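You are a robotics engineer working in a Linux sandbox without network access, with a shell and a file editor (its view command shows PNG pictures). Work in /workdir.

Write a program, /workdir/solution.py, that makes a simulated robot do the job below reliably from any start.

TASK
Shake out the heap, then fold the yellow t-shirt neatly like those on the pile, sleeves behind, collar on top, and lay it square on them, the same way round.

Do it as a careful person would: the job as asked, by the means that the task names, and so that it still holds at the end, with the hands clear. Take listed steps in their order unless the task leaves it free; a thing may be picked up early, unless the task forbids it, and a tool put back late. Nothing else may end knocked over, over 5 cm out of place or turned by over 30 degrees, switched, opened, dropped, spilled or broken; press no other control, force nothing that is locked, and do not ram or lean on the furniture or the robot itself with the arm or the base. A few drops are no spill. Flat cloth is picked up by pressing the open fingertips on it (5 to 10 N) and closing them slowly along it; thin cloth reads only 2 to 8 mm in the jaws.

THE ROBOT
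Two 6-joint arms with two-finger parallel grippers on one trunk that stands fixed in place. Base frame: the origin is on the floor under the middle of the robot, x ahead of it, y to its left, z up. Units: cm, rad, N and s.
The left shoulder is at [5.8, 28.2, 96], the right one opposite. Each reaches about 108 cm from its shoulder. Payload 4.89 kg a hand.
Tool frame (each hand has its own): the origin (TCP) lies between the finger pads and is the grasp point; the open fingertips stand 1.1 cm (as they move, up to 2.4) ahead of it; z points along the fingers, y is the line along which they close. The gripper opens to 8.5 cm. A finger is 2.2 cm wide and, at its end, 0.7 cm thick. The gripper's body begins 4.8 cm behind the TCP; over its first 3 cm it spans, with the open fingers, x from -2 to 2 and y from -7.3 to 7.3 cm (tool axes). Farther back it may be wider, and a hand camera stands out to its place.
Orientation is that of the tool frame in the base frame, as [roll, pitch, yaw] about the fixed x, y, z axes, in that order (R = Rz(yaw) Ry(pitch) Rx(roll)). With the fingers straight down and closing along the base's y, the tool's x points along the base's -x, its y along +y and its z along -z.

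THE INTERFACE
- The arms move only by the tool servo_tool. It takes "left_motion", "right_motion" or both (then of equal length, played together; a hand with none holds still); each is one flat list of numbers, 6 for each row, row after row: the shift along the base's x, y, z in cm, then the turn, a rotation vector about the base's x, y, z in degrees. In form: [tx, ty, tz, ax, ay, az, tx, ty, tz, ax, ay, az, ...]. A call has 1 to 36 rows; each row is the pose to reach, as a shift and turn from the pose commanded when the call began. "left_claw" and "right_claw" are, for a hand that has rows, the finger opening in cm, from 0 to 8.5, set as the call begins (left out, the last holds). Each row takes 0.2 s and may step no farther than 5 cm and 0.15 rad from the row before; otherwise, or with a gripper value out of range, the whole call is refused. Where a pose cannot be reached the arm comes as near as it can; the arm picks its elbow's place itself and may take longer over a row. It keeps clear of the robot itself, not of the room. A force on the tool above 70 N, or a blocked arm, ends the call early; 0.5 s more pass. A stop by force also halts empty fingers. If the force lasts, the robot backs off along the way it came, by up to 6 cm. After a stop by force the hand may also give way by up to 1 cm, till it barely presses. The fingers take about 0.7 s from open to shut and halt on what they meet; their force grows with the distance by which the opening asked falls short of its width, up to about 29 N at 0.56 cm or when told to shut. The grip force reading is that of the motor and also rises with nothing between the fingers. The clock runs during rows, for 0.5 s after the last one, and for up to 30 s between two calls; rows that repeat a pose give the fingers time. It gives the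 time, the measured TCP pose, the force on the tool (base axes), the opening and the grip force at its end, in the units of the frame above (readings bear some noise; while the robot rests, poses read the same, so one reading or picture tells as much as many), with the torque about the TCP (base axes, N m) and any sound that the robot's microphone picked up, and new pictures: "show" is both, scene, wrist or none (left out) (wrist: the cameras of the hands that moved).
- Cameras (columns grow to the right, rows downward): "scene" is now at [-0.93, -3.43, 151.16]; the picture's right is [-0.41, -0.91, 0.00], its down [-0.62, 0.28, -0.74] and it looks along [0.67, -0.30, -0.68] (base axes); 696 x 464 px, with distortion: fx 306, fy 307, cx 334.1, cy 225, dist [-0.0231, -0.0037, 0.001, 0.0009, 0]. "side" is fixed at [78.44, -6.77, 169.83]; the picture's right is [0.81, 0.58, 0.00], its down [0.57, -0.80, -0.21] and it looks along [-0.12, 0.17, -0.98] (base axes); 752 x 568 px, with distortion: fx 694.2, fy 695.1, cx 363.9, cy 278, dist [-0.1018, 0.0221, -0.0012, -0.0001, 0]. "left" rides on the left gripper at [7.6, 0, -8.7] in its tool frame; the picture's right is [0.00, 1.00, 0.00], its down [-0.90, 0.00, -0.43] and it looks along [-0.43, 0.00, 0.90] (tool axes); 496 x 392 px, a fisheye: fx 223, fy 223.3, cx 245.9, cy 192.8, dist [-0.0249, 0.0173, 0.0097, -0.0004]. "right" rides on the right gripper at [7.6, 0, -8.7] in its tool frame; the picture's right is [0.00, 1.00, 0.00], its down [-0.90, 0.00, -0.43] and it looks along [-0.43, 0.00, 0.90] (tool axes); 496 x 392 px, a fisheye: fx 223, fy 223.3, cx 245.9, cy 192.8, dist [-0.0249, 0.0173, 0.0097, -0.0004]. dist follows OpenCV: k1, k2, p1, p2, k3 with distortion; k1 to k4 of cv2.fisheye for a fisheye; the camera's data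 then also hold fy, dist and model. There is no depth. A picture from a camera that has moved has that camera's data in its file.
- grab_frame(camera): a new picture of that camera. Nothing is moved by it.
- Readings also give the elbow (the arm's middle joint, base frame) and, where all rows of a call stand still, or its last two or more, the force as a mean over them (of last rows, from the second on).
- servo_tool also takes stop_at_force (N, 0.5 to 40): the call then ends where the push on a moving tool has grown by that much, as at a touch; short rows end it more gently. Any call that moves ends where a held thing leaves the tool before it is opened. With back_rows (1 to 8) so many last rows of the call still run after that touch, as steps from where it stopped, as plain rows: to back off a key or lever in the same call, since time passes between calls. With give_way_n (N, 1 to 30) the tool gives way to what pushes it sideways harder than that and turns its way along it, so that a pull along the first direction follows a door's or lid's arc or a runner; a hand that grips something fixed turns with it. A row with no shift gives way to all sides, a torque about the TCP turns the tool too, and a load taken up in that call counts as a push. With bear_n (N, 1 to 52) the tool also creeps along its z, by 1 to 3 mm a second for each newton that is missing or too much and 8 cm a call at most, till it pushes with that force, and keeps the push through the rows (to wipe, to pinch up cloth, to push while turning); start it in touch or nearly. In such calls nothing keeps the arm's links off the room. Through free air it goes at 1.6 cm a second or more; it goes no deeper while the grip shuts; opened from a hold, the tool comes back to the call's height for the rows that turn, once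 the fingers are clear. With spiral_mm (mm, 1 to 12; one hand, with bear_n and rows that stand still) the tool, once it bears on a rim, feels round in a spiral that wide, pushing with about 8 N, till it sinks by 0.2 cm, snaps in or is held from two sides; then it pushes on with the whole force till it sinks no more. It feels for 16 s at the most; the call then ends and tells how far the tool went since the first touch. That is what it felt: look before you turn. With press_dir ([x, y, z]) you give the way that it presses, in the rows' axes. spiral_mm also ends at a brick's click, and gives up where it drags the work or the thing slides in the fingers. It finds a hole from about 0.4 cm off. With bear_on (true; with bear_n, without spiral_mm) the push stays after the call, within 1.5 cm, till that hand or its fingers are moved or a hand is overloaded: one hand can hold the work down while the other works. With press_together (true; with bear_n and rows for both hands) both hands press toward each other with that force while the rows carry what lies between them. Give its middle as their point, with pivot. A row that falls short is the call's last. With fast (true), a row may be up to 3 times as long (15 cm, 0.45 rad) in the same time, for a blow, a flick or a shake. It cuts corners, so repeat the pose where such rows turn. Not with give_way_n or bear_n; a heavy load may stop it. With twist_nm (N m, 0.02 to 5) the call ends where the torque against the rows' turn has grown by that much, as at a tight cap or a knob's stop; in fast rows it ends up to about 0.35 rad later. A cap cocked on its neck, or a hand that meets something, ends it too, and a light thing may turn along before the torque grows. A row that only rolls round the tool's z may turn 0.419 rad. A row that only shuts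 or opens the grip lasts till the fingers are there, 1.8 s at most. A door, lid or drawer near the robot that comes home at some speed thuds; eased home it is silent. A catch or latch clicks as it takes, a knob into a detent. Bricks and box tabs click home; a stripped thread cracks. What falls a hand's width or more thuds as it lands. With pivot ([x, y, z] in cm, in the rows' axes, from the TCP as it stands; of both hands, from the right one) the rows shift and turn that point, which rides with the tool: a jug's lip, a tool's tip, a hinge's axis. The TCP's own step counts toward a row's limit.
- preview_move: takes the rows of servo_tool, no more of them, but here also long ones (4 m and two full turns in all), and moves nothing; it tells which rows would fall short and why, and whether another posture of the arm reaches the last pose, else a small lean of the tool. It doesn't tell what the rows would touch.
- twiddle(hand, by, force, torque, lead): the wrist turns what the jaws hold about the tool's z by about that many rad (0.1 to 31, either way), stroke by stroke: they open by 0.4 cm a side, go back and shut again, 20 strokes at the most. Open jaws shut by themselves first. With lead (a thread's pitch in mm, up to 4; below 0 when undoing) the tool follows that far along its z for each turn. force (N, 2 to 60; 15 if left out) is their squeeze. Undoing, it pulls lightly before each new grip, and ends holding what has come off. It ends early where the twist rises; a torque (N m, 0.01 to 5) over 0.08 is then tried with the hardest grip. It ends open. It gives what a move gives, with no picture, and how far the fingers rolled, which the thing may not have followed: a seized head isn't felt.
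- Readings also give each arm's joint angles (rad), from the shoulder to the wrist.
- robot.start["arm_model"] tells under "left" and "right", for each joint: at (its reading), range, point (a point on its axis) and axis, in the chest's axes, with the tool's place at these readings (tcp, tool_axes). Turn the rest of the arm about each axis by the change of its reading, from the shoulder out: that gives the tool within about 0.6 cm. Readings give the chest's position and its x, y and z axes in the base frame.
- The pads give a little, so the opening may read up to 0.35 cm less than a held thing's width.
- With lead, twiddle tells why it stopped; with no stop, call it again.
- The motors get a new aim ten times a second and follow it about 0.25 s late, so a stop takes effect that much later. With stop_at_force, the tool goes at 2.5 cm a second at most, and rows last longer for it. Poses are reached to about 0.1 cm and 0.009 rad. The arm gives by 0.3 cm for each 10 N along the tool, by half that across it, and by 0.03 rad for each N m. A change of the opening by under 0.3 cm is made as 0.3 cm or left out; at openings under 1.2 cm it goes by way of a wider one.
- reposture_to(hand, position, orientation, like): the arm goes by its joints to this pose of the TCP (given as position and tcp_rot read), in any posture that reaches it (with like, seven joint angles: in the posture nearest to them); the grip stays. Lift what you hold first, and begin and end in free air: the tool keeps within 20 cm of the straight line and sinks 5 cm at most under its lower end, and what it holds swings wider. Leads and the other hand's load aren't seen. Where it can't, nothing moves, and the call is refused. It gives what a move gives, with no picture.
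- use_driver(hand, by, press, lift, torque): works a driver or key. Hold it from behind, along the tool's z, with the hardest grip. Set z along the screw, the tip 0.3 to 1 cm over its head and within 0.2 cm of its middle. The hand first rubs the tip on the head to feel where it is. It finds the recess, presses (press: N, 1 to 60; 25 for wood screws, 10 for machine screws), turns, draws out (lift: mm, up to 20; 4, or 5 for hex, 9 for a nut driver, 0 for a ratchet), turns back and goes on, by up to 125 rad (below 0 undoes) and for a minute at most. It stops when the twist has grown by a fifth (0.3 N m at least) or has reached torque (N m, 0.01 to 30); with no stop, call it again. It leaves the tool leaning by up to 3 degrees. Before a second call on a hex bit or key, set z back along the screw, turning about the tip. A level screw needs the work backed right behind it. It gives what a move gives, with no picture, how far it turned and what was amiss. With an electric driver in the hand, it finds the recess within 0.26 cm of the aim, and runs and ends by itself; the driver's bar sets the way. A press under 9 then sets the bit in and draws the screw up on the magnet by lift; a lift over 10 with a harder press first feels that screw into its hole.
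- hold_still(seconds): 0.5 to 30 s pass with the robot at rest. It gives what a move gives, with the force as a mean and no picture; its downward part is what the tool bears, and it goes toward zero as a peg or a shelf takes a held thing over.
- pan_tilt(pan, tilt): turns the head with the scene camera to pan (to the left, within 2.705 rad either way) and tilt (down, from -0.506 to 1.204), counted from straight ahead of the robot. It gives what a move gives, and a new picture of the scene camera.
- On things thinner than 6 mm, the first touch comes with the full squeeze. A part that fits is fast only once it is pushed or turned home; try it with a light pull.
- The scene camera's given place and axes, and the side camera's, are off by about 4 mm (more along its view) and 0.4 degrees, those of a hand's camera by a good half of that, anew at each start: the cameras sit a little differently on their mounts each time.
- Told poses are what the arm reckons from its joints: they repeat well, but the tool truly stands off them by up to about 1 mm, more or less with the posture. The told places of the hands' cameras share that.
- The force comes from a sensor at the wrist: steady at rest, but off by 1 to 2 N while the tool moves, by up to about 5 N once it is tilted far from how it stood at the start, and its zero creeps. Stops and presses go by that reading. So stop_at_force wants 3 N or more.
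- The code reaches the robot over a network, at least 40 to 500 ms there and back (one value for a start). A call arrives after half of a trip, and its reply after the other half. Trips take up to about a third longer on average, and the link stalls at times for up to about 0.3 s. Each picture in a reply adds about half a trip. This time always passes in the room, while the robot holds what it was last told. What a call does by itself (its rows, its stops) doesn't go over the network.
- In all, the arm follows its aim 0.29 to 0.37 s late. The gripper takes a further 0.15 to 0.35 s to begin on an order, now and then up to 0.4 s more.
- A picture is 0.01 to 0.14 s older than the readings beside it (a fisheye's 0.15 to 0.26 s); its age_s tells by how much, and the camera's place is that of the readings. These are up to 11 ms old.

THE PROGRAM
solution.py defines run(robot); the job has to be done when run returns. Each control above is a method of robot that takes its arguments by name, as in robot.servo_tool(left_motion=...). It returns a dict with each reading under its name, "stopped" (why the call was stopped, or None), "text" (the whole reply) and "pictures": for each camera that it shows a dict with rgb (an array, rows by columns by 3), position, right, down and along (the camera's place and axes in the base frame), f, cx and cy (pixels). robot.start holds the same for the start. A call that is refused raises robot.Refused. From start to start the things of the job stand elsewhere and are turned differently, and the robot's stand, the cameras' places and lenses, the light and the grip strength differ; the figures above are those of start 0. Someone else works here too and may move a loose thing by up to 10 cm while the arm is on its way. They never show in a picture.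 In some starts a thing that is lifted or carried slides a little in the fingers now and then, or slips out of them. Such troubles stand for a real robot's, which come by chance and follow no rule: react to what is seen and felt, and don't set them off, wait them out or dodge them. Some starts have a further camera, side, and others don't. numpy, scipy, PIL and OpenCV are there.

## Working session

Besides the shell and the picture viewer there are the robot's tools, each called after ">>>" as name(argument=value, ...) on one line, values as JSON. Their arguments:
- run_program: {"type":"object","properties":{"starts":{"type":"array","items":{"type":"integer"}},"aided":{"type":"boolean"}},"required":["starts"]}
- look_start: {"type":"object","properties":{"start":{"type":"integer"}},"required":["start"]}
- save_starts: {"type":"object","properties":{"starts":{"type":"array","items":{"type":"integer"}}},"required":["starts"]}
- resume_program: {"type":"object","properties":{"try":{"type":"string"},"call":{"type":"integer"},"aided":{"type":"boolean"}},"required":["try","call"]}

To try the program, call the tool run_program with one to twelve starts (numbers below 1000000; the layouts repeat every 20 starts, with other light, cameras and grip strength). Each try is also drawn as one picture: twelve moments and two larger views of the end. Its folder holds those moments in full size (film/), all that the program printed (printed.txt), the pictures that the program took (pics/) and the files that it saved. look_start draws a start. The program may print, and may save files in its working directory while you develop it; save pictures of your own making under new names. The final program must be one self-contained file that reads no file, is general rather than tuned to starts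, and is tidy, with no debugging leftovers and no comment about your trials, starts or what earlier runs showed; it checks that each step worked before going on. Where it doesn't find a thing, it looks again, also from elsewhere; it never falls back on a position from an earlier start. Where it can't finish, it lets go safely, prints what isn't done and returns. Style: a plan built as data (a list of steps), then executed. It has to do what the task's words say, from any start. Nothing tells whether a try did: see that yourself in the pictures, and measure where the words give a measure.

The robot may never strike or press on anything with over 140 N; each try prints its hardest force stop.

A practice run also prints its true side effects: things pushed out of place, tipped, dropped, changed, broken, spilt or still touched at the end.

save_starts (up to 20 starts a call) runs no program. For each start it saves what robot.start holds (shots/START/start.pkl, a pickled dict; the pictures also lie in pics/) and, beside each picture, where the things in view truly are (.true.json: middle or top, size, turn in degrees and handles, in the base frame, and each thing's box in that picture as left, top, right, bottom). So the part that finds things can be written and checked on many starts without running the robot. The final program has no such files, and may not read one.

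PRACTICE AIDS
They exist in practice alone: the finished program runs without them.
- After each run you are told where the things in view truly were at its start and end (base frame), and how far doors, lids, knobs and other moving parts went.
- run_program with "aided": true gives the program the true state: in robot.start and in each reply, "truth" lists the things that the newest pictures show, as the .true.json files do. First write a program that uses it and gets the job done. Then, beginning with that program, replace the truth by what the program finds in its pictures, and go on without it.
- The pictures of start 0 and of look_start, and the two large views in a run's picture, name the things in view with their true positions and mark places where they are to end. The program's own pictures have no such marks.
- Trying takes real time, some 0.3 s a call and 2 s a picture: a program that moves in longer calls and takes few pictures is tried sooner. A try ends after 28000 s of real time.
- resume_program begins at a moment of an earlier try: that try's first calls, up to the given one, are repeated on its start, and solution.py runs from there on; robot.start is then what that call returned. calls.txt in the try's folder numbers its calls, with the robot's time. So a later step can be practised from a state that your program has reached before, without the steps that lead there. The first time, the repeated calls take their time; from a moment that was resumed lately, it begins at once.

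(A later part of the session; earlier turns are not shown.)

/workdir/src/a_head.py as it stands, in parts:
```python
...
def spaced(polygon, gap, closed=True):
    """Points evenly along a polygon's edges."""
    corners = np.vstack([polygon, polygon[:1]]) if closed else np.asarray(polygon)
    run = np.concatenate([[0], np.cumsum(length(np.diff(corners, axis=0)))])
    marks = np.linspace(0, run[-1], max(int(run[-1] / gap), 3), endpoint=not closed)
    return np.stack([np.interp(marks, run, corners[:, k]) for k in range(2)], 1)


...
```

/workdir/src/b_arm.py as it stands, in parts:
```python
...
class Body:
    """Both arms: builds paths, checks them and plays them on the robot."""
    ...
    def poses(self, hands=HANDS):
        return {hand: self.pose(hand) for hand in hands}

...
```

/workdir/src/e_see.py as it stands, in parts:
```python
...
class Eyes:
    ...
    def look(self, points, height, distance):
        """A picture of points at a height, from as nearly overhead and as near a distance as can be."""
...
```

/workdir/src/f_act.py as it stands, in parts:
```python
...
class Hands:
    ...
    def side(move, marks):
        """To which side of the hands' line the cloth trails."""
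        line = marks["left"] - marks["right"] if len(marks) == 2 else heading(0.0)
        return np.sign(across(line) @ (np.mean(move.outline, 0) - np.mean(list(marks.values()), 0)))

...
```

```bash
cd /workdir; cat src/f_act.py
```

```text
# ---------------------------------------------------------------- handling cloth

PRESS = 7.0      # N on the open fingertips
HOLDING = 0.12   # the least opening with cloth in the fingers
TIPS = 2.8       # how high the TCP is when the fingertips touch


@dataclass
class Move:
    """Pinching the cloth, lifting it and laying it down so that it takes the shape of a model."""
    points: np.ndarray        # where to pinch
    closings: list            # the headings along which the fingers close
    marks: np.ndarray         # the same points in the model
    outline: np.ndarray       # the model's outline
    course: list              # the hands' way down: how far back over the cloth, and how high
    carry: float = 0.0        # the height at which it hangs free; none if part of it stays on the table
    sequel: object = None     # how awkward the next move is, given a map from the model to the table
    target: Frame = None      # where the model is to lie, if that is not left free
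    opening: float = 4.0
    slide: tuple = (0.0, 0.0)  # shift of the hands while they close
    stretch: float = 0.0      # how much wider than the marks the hands go: till taut, if the cloth hangs free
    shake: bool = False
    pace: float = 3.3         # cm a row while laying
    cost: float = 0.0


@dataclass
class Way:
    """How a move is made: the pinches, and where the hands end, with the cloth to one side of their line."""
    pinches: dict
    centre: np.ndarray
    angle: float
    side: float
    span: float
    place: Frame


class Hands:
    """Plans and makes moves."""

    def __init__(self, body, eyes):
        self.body, self.eyes, self.room = body, eyes, body.room
        self.touches = []

    def strain(self, hand, points, height, most_lean):
        """The cost of taking a hand to points: a little for leaning, much for being out of reach."""
        reach = [self.body.arms[hand].reach(points, self.room.height + TIPS + height, lean) for lean in (0, most_lean)]
        wall = points[..., 0] - self.room.back + 7
        return 8 / (height + 10) * (1 - reach[0]).clip(0) + 10 * (np.maximum(1 - reach[1], wall)).clip(0)

    def crossing(self, left, right):
        """The cost of one hand being ahead of the other."""
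        natural = 90 + sum(arm.azimuth((left + right) / 2) for arm in self.body.arms.values()) / 2
        turned = abs(wrap(bearing(left - right) - natural))
        return 0.05 * (turned - 40).clip(0) + 0.5 * (turned - 105).clip(0)

    def effort(self, left, right, either_way=False):
        """How awkward it is to pinch at two points."""
        cost = self.strain("left", left, 0, 42) + self.strain("right", right, 0, 42) + self.crossing(left, right)
        return np.minimum(cost, self.effort(right, left)) if either_way else cost

    def places(self, move, marks):
        """Where the hands can end a move: cost, their centre, and the heading from the right to the left one."""
        room, middle = self.room, np.mean(list(marks.values()), 0)
        along = bearing(marks["left"] - marks["right"]) if len(marks) == 2 else 0.0
        if move.target is not None:
            return [(0.0, move.target.out(middle), 90 + wrap(move.target.yaw + along - 180))]
        centres = lattice(np.arange(room.front + 2, room.back - 5, 2.0), np.arange(room.right + 2, room.left, 2.0))
        centres = centres[np.min([self.strain(hand, centres, 0, 60) for hand in marks], 0) < 40]
        grid = Grid([room.back - 40, room.right + 70], 130, 1)
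        things, edges = room.off_things(grid.points), room.inside(grid.points)
        outline, side = spaced(move.outline, 3.5), self.side(move, marks)
        found = []
        for angle in np.arange(-22.5, 203, 7.5) if len(marks) == 2 else np.arange(-180, 180, 10.0):
            turn = Frame([0, 0], angle - along + 90)
            ends = {hand: centres + turn.out(mark - middle) for hand, mark in marks.items()}
            back, height = move.course[0]
            cost = sum(self.strain(hand, end, 2, 60) + self.strain(hand, end + back * side * across(heading(angle)),
                                                                    height, 80) for hand, end in ends.items())
            cost += self.crossing(ends["left"], ends["right"]) if len(marks) == 2 else 0.0
            best = np.argsort(cost)[:700]
            cost, spots = cost[best], centres[best]
            cells = grid.cells(spots[:, None] + turn.out(outline - middle)).round().astype(int).clip(0, grid.size - 1)
            gap, over = things[cells[..., 0], cells[..., 1]].min(1), (2 - edges[cells[..., 0], cells[..., 1]]).clip(0)
            cost += 0.3 * (8 - gap).clip(0) + 8 * (3.5 - gap).clip(0) + 8 * over.mean(1) + 0.8 * over.max(1)
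            if move.sequel:
                cost += move.sequel(lambda point: spots + turn.out(point - middle))
            found += [(cost[k], spots[k], angle) for k in np.argsort(cost)[[0, 6]]]
        return sorted(found, key=lambda place: place[0])[:8]

    @staticmethod
    def side(move, marks):
        """To which side of the hands' line the cloth trails."""
        line = marks["left"] - marks["right"] if len(marks) == 2 else heading(0.0)
        return np.sign(across(line) @ (np.mean(move.outline, 0) - np.mean(list(marks.values()), 0)))

    def pinches(self, points, yaws):
        """Poses whose fingertips touch points, and what they cost in lean and twist."""
        body = self.body
        poses = body.stances({hand: [*point, self.room.height + TIPS + 0.1] for hand, point in points.items()},
                             yaws, 1.2, level=True)
        for pose in poses.values():
            pose[:2] -= 1.6 * np.sin(np.radians(length(pose[4:]))) * unit(pose[4:])
        cost = sum(0.12 * abs(pose[3] - yaws[hand]) + 0.06 * length(pose[4:]) for hand, pose in poses.items())
        return poses, cost + 20 * max(-body.course_margin([body.above(poses, 9), poses]), 0)

    def grasps(self, move):
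        """Which hand can take which point and how it is turned: marks, poses and cost."""
        count = len(move.points)
        for hands in itertools.permutations(HANDS, count):
            points = dict(zip(hands, move.points))
            if sum(self.strain(hand, point, 0, 48) for hand, point in points.items()) > 60:
                continue
            azimuths = {hand: self.body.arms[hand].azimuth(point) for hand, point in points.items()}
            choices = []
            for flips in itertools.product((90, -90), repeat=count):
                yaws = {hand: azimuths[hand] + wrap(closing + flip - azimuths[hand])
                        for hand, closing, flip in zip(hands, move.closings, flips)}
                poses, cost = self.pinches(points, yaws)
                if cost < 40:
                    choices.append((poses, cost))
            if choices:
                yield dict(zip(hands, np.asarray(move.marks, float))), choices

    @staticmethod
    def line(poses):
        """The centre of the hands and the heading from the right one to the left."""
        places = [pose[:2] for pose in poses.values()]
        if len(poses) == 1:
            return places[0], next(iter(poses.values()))[3]
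        return np.mean(places, 0), 90 + wrap(bearing(poses["left"][:2] - poses["right"][:2]) - 90)

    def holding(self, way, centre, angle, height, span):
        """The poses of the hands that hold the cloth, each turned with their line as far as it can."""
        turn = angle - self.line(way.pinches)[1]
        points = {hand: [*(centre + self.body.arms[hand].side * span / 2 * heading(angle)),
                         self.room.height + TIPS + height] for hand in way.pinches}
        yaws = {hand: pose[3] + turn for hand, pose in way.pinches.items()}
        return self.body.stances(points, yaws, 0.4 if height > 15 else 0.9)

    def lifting(self, move, way):
        """Key poses from the pinch to where the cloth hangs free, over the place that it is to take."""
        if not move.carry:
            return []
        centre, angle = self.line(way.pinches)
        span = 2 * length(next(iter(way.pinches.values()))[:2] - centre)
        back = move.course[0][0] * (0.6 if move.shake or move.stretch else 1.0)
        shift = way.centre + back * way.side * across(heading(way.angle)) - centre
        first = next((share for share in (0.0, 0.25, 0.5) if all(self.body.arms[hand].reach(
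            pose[:2] + share * shift, pose[2] + move.carry, 50) > 0 for hand, pose in way.pinches.items())), 0.7)
        stages = [(0.1 * first, 0.0, 7.0), (first, 0.0, 0.9 * move.carry)]
        stages += [(first + (1 - first) * share, share, move.carry)
                   for share in np.linspace(0, 1, int(abs(way.angle - angle) / 25) + 2)[1:]]
        return [self.holding(way, centre + moved * shift, angle + turned * (way.angle - angle), height, span)
                for moved, turned, height in stages]

    def laying(self, move, way):
        trail = way.side * across(heading(way.angle))
        return [self.holding(way, way.centre + back * trail, way.angle, height, way.span) for back, height in move.course]

    def plan(self, moves):
        """The easiest of some moves and the way to make it, or None if the arms can make none."""
        options = []
        for move in moves:
            for marks, choices in self.grasps(move):
                pair = len(marks) == 2
                middle, side = np.mean(list(marks.values()), 0), self.side(move, marks)
                line = marks["left"] - marks["right"] if pair else np.zeros(2)
                for (cost, centre, angle), (poses, strain) in itertools.product(self.places(move, marks), choices):
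                    turn = angle - self.line(poses)[1]
                    for hand, pose in poses.items():
                        arm = self.body.arms[hand]
                        roll = max(abs(pose[3] - arm.azimuth(pose)), abs(pose[3] + turn - arm.azimuth(centre)))
                        strain += 0.01 * roll + 0.15 * max(roll - 130, 0)
                    place = Frame([0, 0], angle - bearing(line) + 90)
                    way = Way(poses, centre, angle, side, length(line), Frame(centre - place.out(middle), place.yaw))
                    options.append((move.cost + cost + strain + 0.015 * abs(turn), move, way))
        best = None
        for cost, move, way in sorted(options, key=lambda option: option[0])[:14]:
            if best is not None and cost > best[0] - 1:
                break
            margin = self.body.course_margin([way.pinches, *self.lifting(move, way), *self.laying(move, way)])
            cost += 25 * max(-margin, 0)
            if margin > -1.2 and (best is None or cost < best[0]):
                best = cost, move, way
        return best and best[1:]

    def pinch(self, poses, slide):
        """From just above, presses the open fingertips on the cloth and closes them along it."""
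        body, room = self.body, self.room
        bias = np.mean([body.state[hand + "_ft_force"][2] for hand in poses])
        press = dict(bear_n=float(np.clip(PRESS + bias, 3, 12)), press_dir=[0, 0, -1])
        body.go([body.above(poses, 0.0 if self.touches else 1.4)], step=3.2)
        body.nudge(poses, rows=2 if self.touches else 8, **press)
        body.nudge(poses, slide, rows=6, claw=0.0, **press)
        pressing = [hand for hand in poses if body.state[hand + "_ft_force"][2] - bias > 3]
        self.touches += [body.pose(hand)[2] - TIPS for hand in pressing]
        if self.touches:
            room.pile_top += min(self.touches) - room.height
            room.height = min(self.touches)

    def held(self):
        return [hand for hand in HANDS if HOLDING < self.body.width(hand) < 2.0]

    def check_grip(self, hands):
        if set(hands) - set(self.held()):
            raise Setback("the cloth is not in the fingers")

    def pull_taut(self, most):
        """Moves the hands apart till the cloth between them is taut; gives the distance to keep."""
        body = self.body
        poses = body.poses()
        line = poses["left"][:2] - poses["right"][:2]
        shift = max(most - length(line), 1.0) / 2 * np.array([*unit(line), 0, 0, 0, 0])
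        keys = {hand: [body.arms[hand].least_lean(pose + body.arms[hand].side * shift)] for hand, pose in poses.items()}
        body.play(body.route(keys, step=max(length(shift) / 35, 0.45)), stop_at_force=3.5)
        return length(body.pose("left")[:2] - body.pose("right")[:2]) - 1.0

    def shake(self, hands):
        poses = self.body.poses(hands)
        centre, angle = self.line(poses)
        way = across(heading(angle)) if len(poses) == 2 else unit(centre)
        swing = np.array([*(-6.0 * np.sign(way @ centre) * way), -3.5, 0, 0, 0])
        beats = np.array([1, 2, 1, 0, 1, 2, 1, 0, 1, 0, 0])[:, None]
        for size in (1.0, 0.5):
            rows = {hand: pose + size * beats * swing for hand, pose in poses.items()}
            if self.body.margin(rows) > -1.0:
                self.body.play(rows, fast=True)
                return

    def let_go(self, hands, opening):
        self.body.nudge(hands, claw=opening)
        self.body.go([self.body.above(self.body.poses(hands), 9.0)])

    def lay(self, move, way):
        keys = self.laying(move, way)
        if move.carry:
            self.body.go(keys[:1], step=1.3 * move.pace, rest=2)
            self.check_grip(way.pinches)
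        self.body.go(keys[bool(move.carry):], step=move.pace)
        self.let_go(way.pinches, move.opening)

    def make(self, shirt, move, way):
        """Makes a move, checking on the way that the cloth is where it was seen and is in the fingers."""
        body, hands = self.body, list(way.pinches)
        body.transit(body.above(way.pinches, 9.0), claw=move.opening, rest=1, show="wrist")
        if not all(self.eyes.still_there(shirt, hand, pose[:2]) for hand, pose in way.pinches.items()):
            raise Setback("the shirt has been moved")
        slide = move.slide if any(move.slide) else 0.3 * heading(move.closings[0])
        self.pinch(way.pinches, slide)
        self.check_grip(hands)
        if move.carry:
            body.go(self.lifting(move, way), step=1.35 * move.pace)
            self.check_grip(hands)
        if move.stretch:
            way.span = self.pull_taut(way.span + move.stretch) if move.carry else way.span + move.stretch
        if move.shake:
            self.shake(hands)
            self.check_grip(hands)
        self.lay(move, way)
```

```bash
cd /workdir; cat src/g_job.py; cat devx.py; cat tmp/dry.py; cat fake.py
```

```text
# ---------------------------------------------------------------- the job

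FOLD = np.array([10.0, 9.0])   # how far from the middle a side is folded, at the hem and at the collar
CONE = np.array([(0, -2), (9, 20), (8, 44), (-9, 44), (-10, 20)])
MOST_MOVES = 24


def trailing(run, drop):
    """The course that lays out cloth which hangs down by `drop` over a distance `run`."""
    return [(run, drop + 1), (run - 3, run - 1), (5, 5.2), (0, 1.2)]


def folding_effort(hands, place):
    """How awkward tucking the sides and lifting the strip are, with the shirt at a place."""
    tucks = [hands.effort(place(np.array([side * 9, 43])), place(np.array([side * 10, 2])), True) for side in SIDES]
    return tucks, hands.effort(place(np.array([-9, 23])), place(np.array([9, 23])))


def draping(hands, point, closing, cost=0.0):
    """One hand lifts the shirt, shakes it and drapes it at full length."""
    def sequel(place):
        return hands.effort(place(np.array([0, 41])), place(np.zeros(2)))

    return Move(np.array([point]), [closing], np.zeros((1, 2)), CONE, trailing(48, 50), 56.0, sequel,
                shake=True, pace=3.5, cost=cost)


def shake_out(job, shirt):
    tips = shirt.tips() or [(corner, 1.0) for corner in shirt.corners()]
    nearest = min(tip[0] for tip, _ in tips)
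    ranked = sorted(tips, key=lambda tip: 0.5 * (tip[0][0] - nearest) - min(tip[1], 2.5))
    moves = []
    for rank, (tip, _) in enumerate(ranked[:3]):
        inward = unit(shirt.centre - tip)
        if job.room.off_pile(tip) > 2.5:
            moves.append(draping(job.hands, tip + 1.7 * inward, bearing(inward) + 90, 40.0 * rank))
    return moves


def spread(job, shirt):
    """Both hands take the ends of the draped shirt, or two corners of a half open one."""
    first, second, third = shirt.corners()
    if length(first - second) < 33:
        return []

    def sequel(place):
        sides = [job.hands.effort(place(np.array([side * 23, 34])), place(np.array([side * 16, 1])), True)
                 for side in SIDES]
        return 0.5 * np.minimum(*sides) + 0.5 * job.hands.effort(place(np.array([-16, 1])), place(np.array([16, 1])))

    def holding(ends, marks, outline, run, drop, stretch, cost):
        points, inwards = zip(*(shirt.inset(end, 1.8) for end in ends))
        return Move(np.array(points), np.add(inwards, 90), np.array(marks), outline, trailing(run, drop), drop + 8,
                    sequel, stretch=stretch, shake=True, cost=cost)

    if shirt.area < 760:
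        ends = sorted([first, second], key=lambda end: -(end - shirt.centre) @ across(shirt.centre))
        outline = mirrored([(17.6, 0), (17.6, 28), (27, 31), (27, 36)])
        return [holding(ends, [(-25, 34), (25, 34)], outline, run, 34, 5, 34 - run) for run in (34, 29)]
    outline = mirrored([(20, -2), (22, 36)])
    return [holding(ends[::order], [(-17, 34), (17, 34)], outline, 36, 42, 14, 0)
            for ends in ([first, third], [second, third]) if length(ends[0] - ends[1]) > 15 for order in (1, -1)]


def lay_flat(job, shirt):
    """Both hands take the hem, or one side from hem to sleeve, and lay the shirt face up."""
    frame = shirt.fit_skirt() or shirt.front
    if frame is None:
        return []
    across_it, up = frame.into(shirt.outline).T
    face = -1 if shirt.print is None and up.max() > 41 else 1
    hems = {side: shirt.outline[np.argmax(side * across_it - 1.1 * up)] for side in SIDES}

    def sequel(place):
        tucks, lift = folding_effort(job.hands, place)
        return np.minimum(*tucks) + 0.3 * lift

    def holding(ends, insets, marks, outline, run, drop, cost):
        points = np.array([shirt.inset(end, inset)[0] for end, inset in zip(ends, insets)])
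        return Move(points, [bearing(points[0] - points[1]) + 90] * 2, np.array(marks) * [face, 1], outline * [face, 1],
                    trailing(run, drop), drop + 7, sequel, stretch=7, shake=True, cost=cost)

    moves = []
    if face > 0:
        outline = mirrored([(17.6, 0), (17.6, 26), (22, 34), (14, 44), (6, 48)])
        moves.append(holding([hems[-1], hems[1]], (2.4, 2.4), [(-15.8, 1.7), (15.8, 1.7)], outline, 45, 45, HEM_COST))
    for side in SIDES:
        sleeve = shirt.outline[np.argmax(side * across_it + 0.2 * up - 50 * (up < 24))]
        outline = np.array([(17.6, 0), (17.6, 27), (26.3, 34), (26.3, 37), (6, 48), (-6, 48), (-19, 41), (-17.6, 0)])
        moves += [holding([hems[side], sleeve], (2.4, 2.2), [(side * 15.8, 1.7), (side * 24, 35)], outline * [side, 1],
                          run, 43, 0.8 * (39 - run)) for run in (39, 33)]
    return moves


def tucked(shirt, side):
    """Whether a side of a flat shirt is folded under along a straight line at the right place."""
    line, bulge = shirt.edge(side)
    return bulge < 1.3 and abs(line - FOLD - 0.5).max() < 1.9


def fold_line(shirt, side, distances):
    """Where to pinch, near hem and shoulder, to fold a side at distances from the middle."""
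    spots = []
    for end, level in enumerate((2.4, shirt.size - 4.6)):
        edge = side * shirt.extent(shirt.front, level, 0)[int(side > 0)][0]
        aside = side * min(distances[end], edge - 1.0)
        spots.append((aside, shirt.extent(shirt.front, aside, 1)[end][0] + (2.4, -2.4)[end]))
    spots = np.array(spots)
    return spots if spots[0, 1] < 6.5 and spots[1, 1] > shirt.size - 8 and min(side * spots[:, 0]) > 6.5 else None


def tuck_first_side(job, shirt):
    """Lifted along the fold and laid down again, the shirt drags that side and its sleeve under itself."""
    moves = []
    for side in SIDES if shirt.flat else ():
        marks = fold_line(shirt, side, FOLD)
        if marks is None:
            continue

        def sequel(place, side=side):
            tucks, lift = folding_effort(job.hands, place)
            return tucks[SIDES.index(-side)] + 1.3 * lift

        outline = np.array([(11, 0), (10, 46), (6, 48), (-6, 48), (-22, 39), (-22, 29), (-17.6, 27), (-17.6, 0)])
        course = [(29, 35), (24, 22), (14, 9), (10, 4.5), (5, 3.2), (0, 1.0)]
        moves.append(Move(shirt.front.out(marks), [shirt.front.yaw + 90] * 2, marks, outline * [side, 1], course, 42.0,
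                          sequel, opening=3.0, stretch=5.5, pace=2.6, cost=6.0 * tucked(shirt, side)))
    return moves


def tuck_second_side(job, shirt):
    """The other fold is lifted just enough for its side to swing under."""
    for side in SIDES if shirt.flat else ():
        if tucked(shirt, -side) and shirt.edge(side)[0][0] > 13:
            spots = fold_line(shirt, side, FOLD - 0.5 * (shirt.edge(-side)[0] - FOLD - 0.5))
            if spots is None:
                continue
            outline = mirrored([(FOLD[0], 0), (FOLD[1], SHIRT_LENGTH)])
            course = [(4.3, 6), (15.3, 15.5), (12.3, 9), (9.3, 4.5), (4.3, 3.2), (0, 1.0)]
            return [Move(shirt.front.out(spots), [shirt.front.yaw + 90] * 2, spots - [0.7 * side, 0], outline, course,
                         target=shirt.front, opening=3.0, slide=tuple(-1.3 * side * shirt.front.axes[0]),
                         stretch=2.0, pace=2.2)]
    return []


def fold_onto_pile(job, shirt):
    """Lifted by the middle of both edges, the strip folds in half; it is trailed onto the pile chest up."""
    if not (shirt.flat and all(tucked(shirt, side) for side in SIDES)):
        return []
    pile, size, _ = job.pile = job.eyes.view_pile()
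    left, right = (shirt.edge(side)[0] for side in (-1, 1))
    hem, collar = shirt.front.out(np.column_stack([(right - left) / 2, [0, shirt.size]]))
    strip = Frame(hem + (shirt.size / 2 - 0.9) * unit(collar - hem), bearing(collar - hem))
    low, high = (np.median(ends) for ends in shirt.extent(strip, [-1, 0, 1], 0))
    inset, turn, opening = F_GRIP
    spots = np.array([(low + inset, 0), (high - inset, 0)])
    rise = job.room.pile_top - job.room.height
    course = [(back, height + rise) for back, height in ((27, 26), (24, 21.6), (14, 13), (5, 5), (0, 1.9))]
    return [Move(strip.out(spots), [strip.yaw + turn] * 2, spots - spots.mean(0), box([20, 24]) + [0, 11], course,
                 26 + rise, target=Frame(pile.out([0, -10.9]), pile.yaw), opening=opening, pace=2.3)]


@dataclass
class Step:
    name: str
    moves: object   # the moves that would do this step; none if the shirt is not ready for it
    tries: int      # how often it is tried before the job goes back to an earlier step


PLAN = [
    Step("shake out the heap", shake_out, MOST_MOVES),
    Step("spread the shirt", spread, 3),
    Step("lay it flat, face up", lay_flat, 3),
    Step("fold one side and its sleeve behind", tuck_first_side, 3),
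    Step("fold the other side behind", tuck_second_side, 3),
    Step("fold it in half onto the pile", fold_onto_pile, 3),
]
HEM_COST = -4.0
F_GRIP = (1.1, 0, 3.5)


class Job:
    """Works through the plan: after each move a look at the shirt tells which step it is ready for."""

    def __init__(self, robot):
        self.body = Body(robot)
        self.eyes = Eyes(self.body)
        self.room = self.hands = self.pile = None
        self.tried, self.reached = [0] * len(PLAN), 0

    def begin(self):
        """Finds the table, the pile and the heap."""
        sights = self.eyes.find_room()
        self.room, self.hands = self.body.room, Hands(self.body, self.eyes)
        found = [(sight.grid, self.eyes.cloth_in(sight)) for sight in sights]
        middles = [grid.points[mask].mean(0) for grid, mask in found if mask is not None]
        return (np.median(middles, 0) if middles else self.room.board.origin + [30, 0]) + box([32, 32])

    def choose(self, shirt):
        """The latest step of the plan that the shirt is ready for and that the arms can do."""
        for number, step in reversed(list(enumerate(PLAN))):
            if self.tried[number] < step.tries and (number == 0 or self.tried[0]):
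                choice = self.hands.plan(step.moves(self, shirt))
                if choice:
                    return number, *choice
        raise Setback("the shirt is out of reach")

    def recover(self):
        """After a setback, cloth that still hangs from a hand is draped on the table."""
        body, hands = self.body, self.hands
        held = [hand for hand in hands.held() if body.pose(hand)[2] > self.room.height + 8][:1]
        free = [hand for hand in HANDS if hand not in held]
        hands.let_go(free, 4.0)
        for hand in held:
            pose = body.pose(hand)
            move = draping(hands, pose[:2], pose[3] + 90)
            _, centre, angle = hands.places(move, {hand: move.marks[0]})[0]
            way = Way({hand: pose}, centre, angle, 1.0, 0.0, Frame(centre, angle + 90))
            body.transit({hand: hands.lifting(move, way)[-1][hand]})
            hands.lay(move, way)
            return way.place.out(move.outline)

    def lies_well(self):
        """Whether the shirt lies within the pile's edges, with its print where theirs is."""
        (pile, size, mark), (top, top_size, top_mark) = self.pile, self.eyes.view_pile()
        beyond = abs(pile.into(top.origin)) + (top_size - size) / 2
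        return beyond.max() < 3.0 and top_mark is not None

    def work(self):
        outline = self.begin()
        for _ in range(MOST_MOVES):
            shirt = self.eyes.find_shirt(outline)
            outline = spaced(shirt.outline, 6.0)
            number, move, way = self.choose(shirt)
            self.reached = number
            if number < 2:
                self.tried[number + 1:] = [0] * (len(PLAN) - number - 1)
            self.tried[number] += 1
            try:
                self.hands.make(shirt, move, way)
                outline = way.place.out(move.outline)
                if number == len(PLAN) - 1:
                    return self.lies_well()
            except Setback as setback:
                print(f"{PLAN[number].name}: {setback}")
                draped = self.recover()
                outline = outline if draped is None else draped
        return False


def run(robot):
    job = Job(robot)
    try:
        if job.work():
            return
    except Setback as setback:
        print(setback)
    print("Not done:", "; ".join(step.name for step in PLAN[job.reached:]))
import time,os,json,pickle,sys,traceback
src=''.join(open('/workdir/src/'+f).read() for f in sorted(os.listdir('/workdir/src')) if f.endswith('.py'))
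if os.path.basename(os.getcwd())[:1].isdigit(): open('core.py','w').write(src)
exec(compile(src,'core.py','exec'))
LAY=json.load(open('/workdir/layouts.json'))
def log(*a):
    with open('log.txt','a') as f: print(*a,file=f)
def start_no(): return int(''.join(c for c in os.getcwd().split('start')[-1].split('_')[0] if c.isdigit()))
def yl(r):
    _,y,z=Rotation.from_euler('xyz',r).as_matrix().T; t=np.degrees(np.arccos(np.clip(-z[2],-1,1)))*unit(z[:2]); y=Rotation.from_rotvec([*across(t),0],degrees=True).apply(y)
    return int(wrap(bearing(y)-90)),int(t[0]),int(t[1])
class Spy:
    def __init__(s,robot):
        s._r=robot; s.start=robot.start if 'arm_model' in robot.start else {**robot.start,'arm_model':pickle.load(open(f'/workdir/shots/{start_no()%20}/start.pkl','rb'))['arm_model']}; s.Refused=robot.Refused; s.n=0; s.t0=time.time(); s.truth=robot.start.get('truth'); s.q=robot.start; s.c=time.process_time()
    def shirt(s):
        x=[t for t in s.truth or [] if t['name']=='yellow t-shirt']; return x[0] if x else None
    def __getattr__(s,name):
        def f(**kw):
            cpu=time.process_time()-s.c; r=getattr(s._r,name)(**kw); s.n+=1
            if 'left_position' in r: s.q=r
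            if r.get('truth'): s.truth=r['truth']
            q=s.q; T=s.shirt()
            o={k:(round(v,1) if isinstance(v,float) else v) for k,v in kw.items() if 'motion' not in k and k not in('press_dir','right_claw')}
            log(f"#{s.n} {name[:5]} {max([len(v)//6 for k,v in kw.items() if 'motion' in k]+[0])} {o} c{cpu:.1f} w{time.time()-s.t0:.0f} t{q['t']} {(r['stopped'] or '')[:70]}",*[f"|{h[0]} {np.round(q[h+'_position'],1).tolist()} {yl(q[h+'_tcp_rot'])} F{q[h+'_ft_force']} w{q[h+'_width']}" for h in HANDS if h+'_motion' in kw],
                *[l for l in r['text'].split('\n') if ':' not in l[:22] and not l.startswith(('left joints','right joints')) or 'short' in l][:2])
            if T and r.get('truth') and 'show' in kw: log('      own',T['own_corners'],'neck',T['neck'],'open',T['lies_open'],'top',T['top_z'])
            s.c=time.process_time()
            return r
        return f
def true_room(k):
    l=LAY[str(k%20)]; return Room(74.0,l['xb']-80,l['xb'],l['ye'],l['ye']+110,Frame([l['px'],l['py']],l['yaw']),np.array([24.,29]),79.0,np.zeros((0,2)))
import os,glob,sys
os.chdir('/workdir/tmp'); exec(open('/workdir/devx.py').read())
sys.path.insert(0,'/workdir'); from fake import Fake
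class FS:
    def __init__(s,place,poly,prt):
        s.grid=g=Grid(place.out(np.mean(poly,0)),48,4)
        def fill(P):
            m=np.zeros((g.size,g.size),np.uint8); cv2.fillPoly(m,[(g.cells(place.out(P))[:,::-1]*8).astype(np.int32)],1,shift=3); return m>0
        s.mask=fill(poly); s.seen=np.ones_like(s.mask); el=lambda v,a,b: fill(np.array([0,v])+heading(np.arange(0,360,20))*[a,b])&prt
        r,d=el(29.3,2.8,1.5),el(22,5.3,2); s.yellow=s.mask&~r&~d; s.red=r*0.6; s.blue=s.yellow*-0.8; s.light=d*-0.9
def half(f): return np.array([(0,0),(f[0],0),(f[1],45.7),*PATTERN[6:]])
def draw(im,P,c,closed=True): cv2.polylines(im,[((np.array([125,100])-P)[:,::-1]*2.2*8).astype(np.int32)],closed,c,1,cv2.LINE_AA,3)
ims=[]
if len(sys.argv)>2: HEM_COST=float(sys.argv[2])
for k in eval(sys.argv[1]):
    f=Fake(k); job=Job(f); b=job.body; room=b.room=job.room=true_room(k); room.left=room.right+145; H=job.hands=Hands(b,job.eyes)
    job.eyes.still_there=lambda *a:True; job.eyes.view_pile=lambda:(Frame(room.board.out([0,-.5]),room.board.yaw),np.array([20.5,22.5]),None)
    T=[t for t in f.start['truth'] if t['name']=='yellow t-shirt'][0]; c=np.array(T['centre'][:2]); tip=np.array(T['own_corners'][2][:2])
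    poly=heading(np.arange(-80,261,20))*9; poly=np.vstack([poly,[(-1.4,-11.5),(1.4,-11.5)]]); fs=FS(Frame(c,bearing(c-tip)),poly,False)
    im=np.full((250,340,3),255,np.uint8); draw(im,room.board.out(box(room.board_size)),(0,0,0)); draw(im,np.array([(room.front,room.right),(room.back,room.right),(room.back,room.left),(room.front,room.left)]),(0,0,0))
    out=[]
    for it in range(7):
        sh=Shirt(fs,fs.mask); t=time.process_time()
        job.eyes.look(spaced(sh.outline,6.0),74,26)
        try: n,move,way=job.choose(sh)
        except Setback as e: out.append('FAIL '+str(e)); break
        t=time.process_time()-t; job.tried[n]+=1
        keys=[way.pinches,*H.lifting(move,way),*H.laying(move,way)]
        pin=' '.join('%d/%d'%(abs(wrap(p[3]+90-move.closings[0 if len(way.pinches)==1 else int(np.argmin(length(move.points-p[:2])))],180)),length(p[4:])) for p in way.pinches.values())
        out.append(f"{'ABCDEF'[n]}{'h' if n==2 and abs(move.marks[0,1]-move.marks[1,1])<5 else ''} {H.line(way.pinches)[1]:.0f}>{way.angle:.0f}{'+' if way.side>0 else '-'} [{pin}] L{max(length(p[4:]) for q in keys for p in q.values()):.0f}/{max(length(p[4:]) for p in keys[-1].values()):.0f} m{b.course_margin(keys):.1f} {t:.1f}s")
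        try: H.make(sh,move,way)
        except Setback as e: out.append('SETBACK '+str(e))
        H.touches=[74.]; room.height=74.
        if n==5: break
        s=np.sign(move.marks[0,0]); Fh=FOLD+.5
        poly=[np.array([(0,-2),(8,18),(9,43),(1,41),(-7,22)]),mirrored([(17.6,0),(17.6,28),(27,33),(25,35)]),mirrored(PATTERN),np.vstack([half(Fh)*[s,1],PATTERN[::-1]*[-s,1]]),mirrored(half(Fh))][n]
        fs=FS(way.place,poly,n>=2); draw(im,way.place.out(poly),[(200,200,200),(255,150,0),(0,170,0),(0,0,255),(255,0,255)][n])
    print(k,int(f.s['t']),' | '.join(out),flush=True); cv2.putText(im,str(k),(3,14),0,.5,(0,0,255),1); ims.append(im)
while len(ims)%5: ims.append(ims[0]*0)
cv2.imwrite('dry%s.png'%sys.argv[1][6:8].strip(',)'),np.vstack([np.hstack(ims[i:i+5]) for i in range(0,len(ims),5)]))
# kinematic stand-in for the robot, to check that the code runs
import pickle,json,numpy as np,sys,os
from scipy.spatial.transform import Rotation as Rot
class Fake:
    class Refused(Exception): pass
    def __init__(s,k):
        s.start=pickle.load(open(f'/workdir/shots/{k%20}/start.pkl','rb')); s.start['truth']=json.load(open(f'/workdir/shots/{k%20}/pics/000_side.true.json'))['things']; s.s=dict(s.start)
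    def servo_tool(s,**kw):
        d=dict(s.s); n=0
        for h in ('left','right'):
            if h+'_motion' in kw:
                m=np.array(kw[h+'_motion']).reshape(-1,6); n=len(m); f=3 if kw.get('fast') else 1
                mm=np.vstack([np.zeros(6),m]); R=Rot.from_rotvec(mm[:,3:],degrees=True)
                assert n<=36 and np.linalg.norm(np.diff(mm[:,:3],axis=0),axis=1).max()<=5*f and (R[1:]*R[:-1].inv()).magnitude().max()<=0.15*f,(h,m.round(1))
                if 'stop_at_force' in kw: m=m[:max(1,2*n//3)]
                d[h+'_position']=list(np.array(d[h+'_position'])+m[-1,:3]); d[h+'_tcp_rot']=list((Rot.from_rotvec(m[-1,3:],degrees=True)*Rot.from_euler('xyz',d[h+'_tcp_rot'])).as_euler('xyz'))
            if h+'_claw' in kw: d[h+'_width']=max(kw[h+'_claw'],0.4)
        d['t']=round(d['t']+n*.2+.8,1); d['text']='t: 0'; d['stopped']='force' if 'stop_at_force' in kw else None; s.s=d; return d
    def __getattr__(s,n): return lambda **kw: s.s
```

```bash
cd /workdir; python3 - <<'E'
import re
p='src/f_act.py'; s=open(p).read()
s=s.replace("""        outline, side = spaced(move.outline, 3.5), self.side(move, marks)
""","""        rim, side = spaced(move.outline, 3.5), self.side(move, marks)
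        outline = np.vstack([rim, (rim[::4] + rim.mean(0)) / 2])
""")
open(p,'w').write(s)
E
(python3 tmp/dry.py 'range(0,10)' > tmp/d0.txt 2>&1 &) ; python3 tmp/dry.py 'range(10,20)' > tmp/d1.txt 2>&1; sleep 8; cat tmp/d0.txt tmp/d1.txt; cat solution.py; ls runs | tail -20
```

```text
0 181 A 15>10+ [0/0] L30/0 m1.2 0.2s | B 90>68+ [0/0 0/0] L24/0 m1.2 0.5s | C 141>90- [0/0 0/0] L66/6 m0.6 1.1s | D 105>90- [0/0 0/0] L30/0 m1.7 0.4s | E 87>87+ [0/0 0/0] L0/0 m2.6 0.2s | F -1>91- [0/0 0/14] L24/0 m0.4 0.5s
1 179 A 17>20+ [0/0] L24/0 m1.1 0.2s | B 100>75+ [0/0 0/0] L24/0 m1.2 0.4s | C 149>90- [0/0 0/0] L66/6 m1.5 1.2s | D 105>90- [0/0 0/0] L30/0 m1.1 0.4s | E 87>87+ [0/0 0/0] L0/0 m2.6 0.2s | F -1>93- [0/0 0/14] L18/0 m-0.2 0.6s
2 170 A 0>0+ [0/0] L6/0 m0.8 0.2s | B 79>75+ [0/0 0/0] L18/0 m0.7 0.4s | Ch 75>52- [0/0 0/0] L36/6 m1.0 1.1s | D 143>98- [0/0 30/25] L36/0 m0.8 0.5s | E 95>95+ [0/0 0/0] L0/0 m2.6 0.2s | F 6>88- [0/0 0/14] L15/0 m0.4 0.7s
3 177 A 7>10+ [0/0] L24/0 m1.4 0.2s | B 90>82+ [0/0 0/0] L24/0 m0.9 0.5s | C 156>82- [0/0 0/0] L48/0 m0.9 1.1s | D 98>98- [0/0 0/0] L42/0 m1.1 0.6s | E 95>95+ [0/0 0/0] L0/0 m2.6 0.2s | F 6>103- [0/0 0/15] L18/0 m0.4 0.4s
4 177 A 33>30+ [0/0] L30/0 m2.1 0.2s | B 109>90+ [0/0 0/0] L18/0 m0.9 0.9s | Ch 90>52- [0/0 0/0] L30/18 m1.0 1.4s | D 144>98- [0/0 0/0] L24/0 m1.1 0.6s | E 95>95+ [0/0 0/0] L0/0 m2.6 0.3s | F 6>88- [0/0 0/10] L12/0 m0.7 0.8s
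5 173 A 12>10+ [0/0] L12/0 m1.0 0.2s | B 90>75+ [0/0 0/0] L24/0 m0.8 0.4s | C 149>98- [0/0 0/0] L72/12 m1.1 1.2s | D 113>90- [0/0 0/0] L30/0 m0.6 0.4s | E 87>87+ [0/0 0/0] L0/0 m2.6 0.2s | F -1>82- [0/0 0/15] L15/0 m0.3 0.5s
10 168 A 3>0+ [0/0] L24/0 m0.8 0.2s | B 79>90+ [0/0 0/0] L30/24 m1.1 0.4s | C 163>75- [0/0 30/30] L66/0 m0.1 1.1s | D 90>90- [0/0 0/0] L42/0 m0.8 0.7s | E 87>87+ [0/0 0/0] L0/0 m1.9 0.1s | F -1>90- [0/5 0/10] L18/0 m0.4 0.5s
11 174 A 22>20+ [0/0] L30/0 m1.5 0.2s | B 100>82+ [0/0 0/0] L18/0 m1.2 0.5s | Ch 82>52- [0/0 0/0] L30/12 m1.0 1.1s | D 144>105- [0/0 0/5] L48/0 m0.8 0.5s | E 102>102+ [0/0 0/0] L0/0 m0.9 0.2s | F 14>91- [0/0 0/10] L12/0 m0.4 0.4s
12 177 A 0>0+ [0/0] L42/0 m1.0 0.2s | B 79>75+ [0/0 0/0] L24/0 m1.7 0.4s | Ch 75>45- [0/0 0/0] L30/0 m0.9 0.8s | D 136>105- [0/0 0/0] L42/0 m1.0 0.7s | E 102>102+ [0/0 0/0] L0/0 m2.6 0.1s | F 14>92- [0/5 0/10] L18/0 m0.1 0.4s
13 169 A -7>-10+ [0/0] L18/0 m1.2 0.2s | B 69>90+ [0/0 0/0] L48/48 m0.4 0.5s | Ch 90>98- [0/0 0/0] L66/0 m1.0 1.4s | D 9>30+ [0/0 0/0] L24/0 m0.5 0.6s | E 27>27- [0/0 0/0] L0/0 m2.6 0.1s | F 118>76- [0/0 7/20] L54/54 m0.1 0.3s
Traceback (most recent call last):
  File "/workdir/tmp/dry.py", line 24, in <module>
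    job.eyes.look(spaced(sh.outline,6.0),74,26)
    ~~~~~~~~~~~~~^^^^^^^^^^^^^^^^^^^^^^^^^^^^^^
  File "core.py", line 771, in look
  File "core.py", line 392, in transit
Setback: there is no clear way for the arms
exec(open('/workdir/devx.py').read())
def run(robot):
    spy=Spy(robot); k=start_no(); b=Body(spy); E=Eyes(b)
    def prev(goals):
        kw={}
        for h,p in goals.items():
            p=np.array(p,float); t=Rotation.from_matrix(np.stack(tool_axes(p),-1))*b.turn(h).inv()
            kw[h+'_motion']=np.hstack([p[...,:3]-b.state[h+'_position'],t.as_rotvec(degrees=True)]).ravel().tolist()
        try: return robot.preview_move(**kw)['text'].replace('\n',' / ')[:500]
        except Exception as e: return 'REF '+str(e)[:200]
    try:
        _s=survey
        def sv(p,c):
            pickle.dump((p,c),open('survey.pkl','wb')); return _s(p,c)
        globals()['survey']=sv
        room,sights=E.find_room(); b.room=room; log(room.height,room.front,room.back,room.right,room.left,room.board.origin,room.board.yaw,room.board_size,room.pile_top,len(room.clutter)); log(LAY[str(k%20)])
        T=spy.shirt(); c=np.array(T['centre'][:2]); p=E.look(c+box([30,30]),room.height,24); pickle.dump((p,spy.truth,c),open('heap.pkl','wb'))
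        p=E.look(room.board.out(box(room.board_size)),room.pile_top,24); pickle.dump((p,spy.truth,c),open('pile.pkl','wb'))
        F=room.board; L,R=F.out([[-9.7,-11.2],[9.7,-11.2]])
        for yl_,yr in ((-90,-90),(0,0),(-90,90),(90,90)):
            goals={'left':[[*(L+[25,0]),105,F.yaw+yl_,0,0],[*L,81,F.yaw+yl_,0,0]],'right':[[*(R+[25,0]),105,F.yaw+yr,0,0],[*R,81,F.yaw+yr,0,0]]}
            G={h:np.array(v) for h,v in goals.items()}
            log('F',yl_,yr,L.round(1),'r',length(L-[6,42]).round(1),'spare',b.arms['left'].wrist(G['left'])[3].round(1),'apart',b.apart(G['left'],G['right']).round(1),prev(goals))
        if k%20 in (0,12,19):
            b.transit({},claw=8.5)
            for az in (-30,10):
              for yaw in (-90,0):
                for z in (81,95):
                    rows=[[*(np.array([6,42])+r*heading(az)),z,yaw,0,0] for r in range(40,17,-2)]
                    log('near',az,yaw,z,prev({'left':rows}))
    except Exception as e:
        log(traceback.format_exc()); print('ERR',e)
005_start123
005_start127
005_start132
005_start136
005_start137
005_start139
006_start111
007_start111
008_start0
008_start10
008_start12
008_start13
008_start14
008_start15
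008_start17
008_start18
008_start19
008_start5
008_start8
008_start9
```

```bash
cd /workdir; cat tmp/d0.txt | tail -5; python3 - <<'E'
import re
s=open('tmp/dry.py').read()
s=s.replace("        job.eyes.look(spaced(sh.outline,6.0),74,26)\n","        try: job.eyes.look(spaced(sh.outline,6.0),74,26)\n        except Setback as e: out.append('LOOKFAIL '+str({h:p.round() for h,p in b.poses().items()}))\n")
open('tmp/dry.py','w').write(s)
E
python3 tmp/dry.py 'range(14,20)'
```

```text
2 170 A 0>0+ [0/0] L6/0 m0.8 0.2s | B 79>75+ [0/0 0/0] L18/0 m0.7 0.4s | Ch 75>52- [0/0 0/0] L36/6 m1.0 1.1s | D 143>98- [0/0 30/25] L36/0 m0.8 0.5s | E 95>95+ [0/0 0/0] L0/0 m2.6 0.2s | F 6>88- [0/0 0/14] L15/0 m0.4 0.7s
3 177 A 7>10+ [0/0] L24/0 m1.4 0.2s | B 90>82+ [0/0 0/0] L24/0 m0.9 0.5s | C 156>82- [0/0 0/0] L48/0 m0.9 1.1s | D 98>98- [0/0 0/0] L42/0 m1.1 0.6s | E 95>95+ [0/0 0/0] L0/0 m2.6 0.2s | F 6>103- [0/0 0/15] L18/0 m0.4 0.4s
4 177 A 33>30+ [0/0] L30/0 m2.1 0.2s | B 109>90+ [0/0 0/0] L18/0 m0.9 0.9s | Ch 90>52- [0/0 0/0] L30/18 m1.0 1.4s | D 144>98- [0/0 0/0] L24/0 m1.1 0.6s | E 95>95+ [0/0 0/0] L0/0 m2.6 0.3s | F 6>88- [0/0 0/10] L12/0 m0.7 0.8s
5 173 A 12>10+ [0/0] L12/0 m1.0 0.2s | B 90>75+ [0/0 0/0] L24/0 m0.8 0.4s | C 149>98- [0/0 0/0] L72/12 m1.1 1.2s | D 113>90- [0/0 0/0] L30/0 m0.6 0.4s | E 87>87+ [0/0 0/0] L0/0 m2.6 0.2s | F -1>82- [0/0 0/15] L15/0 m0.3 0.5s
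6 159 A 13>10+ [0/0] L30/0 m1.5 0.2s | B 90>75+ [0/0 0/0] L18/0 m1.7 0.4s | Ch 75>90- [0/0 0/0] L66/0 m0.8 0.8s | D 1>15+ [0/0 0/0] L54/0 m-0.1 2.2s | SETBACK there is no clear way for the arms | D 15>22+ [0/0 0/0] L48/0 m-0.0 1.5s | E 20>20- [0/5 0/0] L6/0 m0.4 0.2s | SETBACK there is no clear way for the arms | F 111>85- [0/0 0/25] L25/0 m1.4 0.3s
14 168 A 29>10+ [0/0] L12/0 m0.8 0.2s | B 90>75+ [0/0 0/0] L24/6 m1.1 0.5s | Ch 75>60- [0/0 0/5] L54/54 m0.5 1.0s | LOOKFAIL {'left': array([ 43.,  87.,  87.,  60., -19.,  15.]), 'right': array([ 25.,  56.,  87.,  60., -18.,  51.])} | D 150>90- [0/0 67/45] L48/0 m0.6 0.5s | E 87>87+ [0/0 0/0] L0/0 m2.6 0.2s | F -1>87- [0/0 0/15] L15/0 m0.4 0.6s
15 145 A 3>10+ [0/0] L18/0 m1.4 0.2s | B 90>75+ [0/0 0/0] L24/6 m0.8 0.4s | C 149>68- [0/0 7/10] L36/0 m0.9 1.1s | D 80>82+ [0/0 0/0] L12/12 m0.1 0.5s | E 85>85- [0/0 0/0] L0/0 m1.6 0.2s | F -6>80- [0/0 0/15] L30/0 m0.4 0.8s | SETBACK there is no clear way for the arms
16 171 A 34>10+ [0/0] L18/0 m1.3 0.2s | B 90>98+ [0/0 0/0] L30/30 m0.5 0.4s | C 171>75- [0/0 45/30] L78/0 m0.1 1.0s | D 90>90- [0/0 0/0] L42/0 m0.8 0.6s | E 87>87+ [0/0 0/0] L0/0 m2.3 0.1s | F -1>92- [0/0 0/15] L18/0 m0.3 0.4s
17 171 A -10>0+ [0/0] L12/0 m2.0 0.2s | B 79>75+ [0/0 0/0] L24/0 m1.4 0.4s | Ch 75>52- [0/0 0/0] L36/6 m0.8 1.4s | D 143>98- [0/0 22/25] L36/0 m0.8 0.5s | E 95>95+ [0/0 0/0] L0/0 m2.6 0.2s | F 6>89- [0/0 0/15] L15/0 m0.4 0.9s
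18 170 A -0>10+ [0/0] L24/0 m1.1 0.2s | B 90>90+ [0/0 0/0] L24/24 m0.9 0.5s | Ch 90>0- [0/0 0/0] L72/42 m-0.2 2.1s | D 91>90- [0/0 0/0] L48/0 m1.2 0.8s | E 87>87+ [0/0 0/0] L0/0 m1.0 0.1s | F -1>87- [0/4 0/10] L18/0 m0.4 0.5s
19 178 A 26>30+ [0/0] L18/0 m1.1 0.2s | B 109>75+ [0/0 0/0] L12/0 m0.8 0.4s | Ch 75>52- [0/0 0/0] L30/24 m0.9 0.8s | D 144>90- [0/0 7/10] L30/0 m0.8 0.4s | E 87>87+ [0/0 0/0] L0/0 m2.6 0.2s | F -1>75- [0/0 0/15] L15/0 m0.4 0.7s
```

```bash
cd /workdir; cat tmp/d0.txt | tail -4; python3 - <<'E'
s=open('tmp/dry.py').read()
s=s.replace("ims=[]\n","""ims=[]
_tr=Body.transit
def tr(self,goals,**o):
    try: return _tr(self,goals,**o)
    except Setback as e:
        pickle.dump((k,self.poses(),goals),open('tf_%d_%d.pkl'%(k,it),'wb')); print('TF',{h:p.round().tolist() for h,p in self.poses().items()},{h:p.round().tolist() for h,p in goals.items()}); raise
Body.transit=tr
""",1)
open('tmp/dry.py','w').write(s)
E
python3 tmp/dry.py '(6,14,15)' | cut -c1-250
```

```text
6 159 A 13>10+ [0/0] L30/0 m1.5 0.2s | B 90>75+ [0/0 0/0] L18/0 m1.7 0.4s | Ch 75>90- [0/0 0/0] L66/0 m0.8 0.8s | D 1>15+ [0/0 0/0] L54/0 m-0.1 2.2s | SETBACK there is no clear way for the arms | D 15>22+ [0/0 0/0] L48/0 m-0.0 1.5s | E 20>20- [0/5 0/0] L6/0 m0.4 0.2s | SETBACK there is no clear way for the arms | F 111>85- [0/0 0/25] L25/0 m1.4 0.3s
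7 177 A 6>10+ [0/0] L24/0 m1.5 0.2s | B 90>90+ [0/0 0/0] L18/0 m1.3 0.5s | Ch 90>52- [0/0 0/0] L30/12 m1.1 1.3s | D 144>105- [0/0 0/0] L48/0 m0.9 0.5s | E 102>102+ [0/0 0/0] L0/0 m1.4 0.2s | F 14>92- [0/0 0/10] L12/0 m1.0 0.4s
8 170 A 11>10+ [0/0] L18/0 m1.6 0.2s | B 90>75+ [0/0 0/0] L24/6 m1.0 0.5s | C 149>82- [0/0 0/10] L48/0 m0.8 1.0s | D 98>90- [0/0 0/0] L36/0 m0.8 0.6s | E 87>87+ [0/0 0/0] L0/0 m2.6 0.1s | F -1>83- [0/5 0/10] L18/0 m0.4 0.5s
9 172 A -10>10+ [0/0] L18/0 m1.0 0.2s | B 90>68+ [0/0 0/0] L30/6 m0.9 0.5s | C 141>90- [0/0 7/15] L54/0 m0.8 1.1s | D 105>90- [0/0 0/0] L30/0 m0.7 0.5s | E 87>87+ [0/0 0/0] L0/0 m2.6 0.2s | F -1>99- [0/0 0/14] L18/0 m0.4 0.5s
TF {'left': [59.0, 41.0, 115.0, -1.0, 0.0, 0.0], 'right': [58.0, -47.0, 108.0, -5.0, 0.0, 0.0]} {'right': [38.0, 31.0, 86.0, 180.0, 0.0, 0.0], 'left': [79.0, 32.0, 86.0, -0.0, 0.0, 0.0]}
TF {'left': [66.0, 46.0, 110.0, -42.0, 0.0, 0.0], 'right': [58.0, -47.0, 108.0, -5.0, -0.0, -0.0]} {'left': [79.0, 55.0, 86.0, 21.0, 5.0, 2.0], 'right': [41.0, 41.0, 86.0, 21.0, 1.0, 3.0]}
6 159 A 13>10+ [0/0] L30/0 m1.5 0.2s | B 90>75+ [0/0 0/0] L18/0 m1.7 0.5s | Ch 75>90- [0/0 0/0] L66/0 m0.8 0.9s | D 1>15+ [0/0 0/0] L54/0 m-0.1 2.6s | SETBACK there is no clear way for the arms | D 15>22+ [0/0 0/0] L48/0 m-0.0 1.6s | E 20>20- [0/5 0/
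TF {'left': [43.0, 87.0, 87.0, 60.0, -19.0, 15.0], 'right': [25.0, 56.0, 87.0, 60.0, -18.0, 51.0]} {'left': [51.0, 59.0, 110.0, 21.0, 0.0, 0.0]}
14 168 A 29>10+ [0/0] L12/0 m0.8 0.2s | B 90>75+ [0/0 0/0] L24/6 m1.1 0.4s | Ch 75>60- [0/0 0/5] L54/54 m0.5 1.1s | LOOKFAIL {'left': array([ 43.,  87.,  87.,  60., -19.,  15.]), 'right': array([ 25.,  56.,  87.,  60., -18.,  51.])} | D 150>90- [0/0 
TF {'left': [86.0, 10.0, 100.0, -21.0, 3.0, -1.0], 'right': [58.0, -47.0, 108.0, -5.0, 0.0, 0.0]} {'left': [91.0, 11.0, 86.0, -6.0, 3.0, -1.0], 'right': [73.0, 13.0, 86.0, -6.0, 15.0, -2.0]}
15 145 A 3>10+ [0/0] L18/0 m1.4 0.2s | B 90>75+ [0/0 0/0] L24/6 m0.8 0.4s | C 149>68- [0/0 7/10] L36/0 m0.9 1.1s | D 80>82+ [0/0 0/0] L12/12 m0.1 0.5s | E 85>85- [0/0 0/0] L0/0 m1.6 0.2s | F -6>80- [0/0 0/15] L30/0 m0.4 0.8s | SETBACK there is no cle
```

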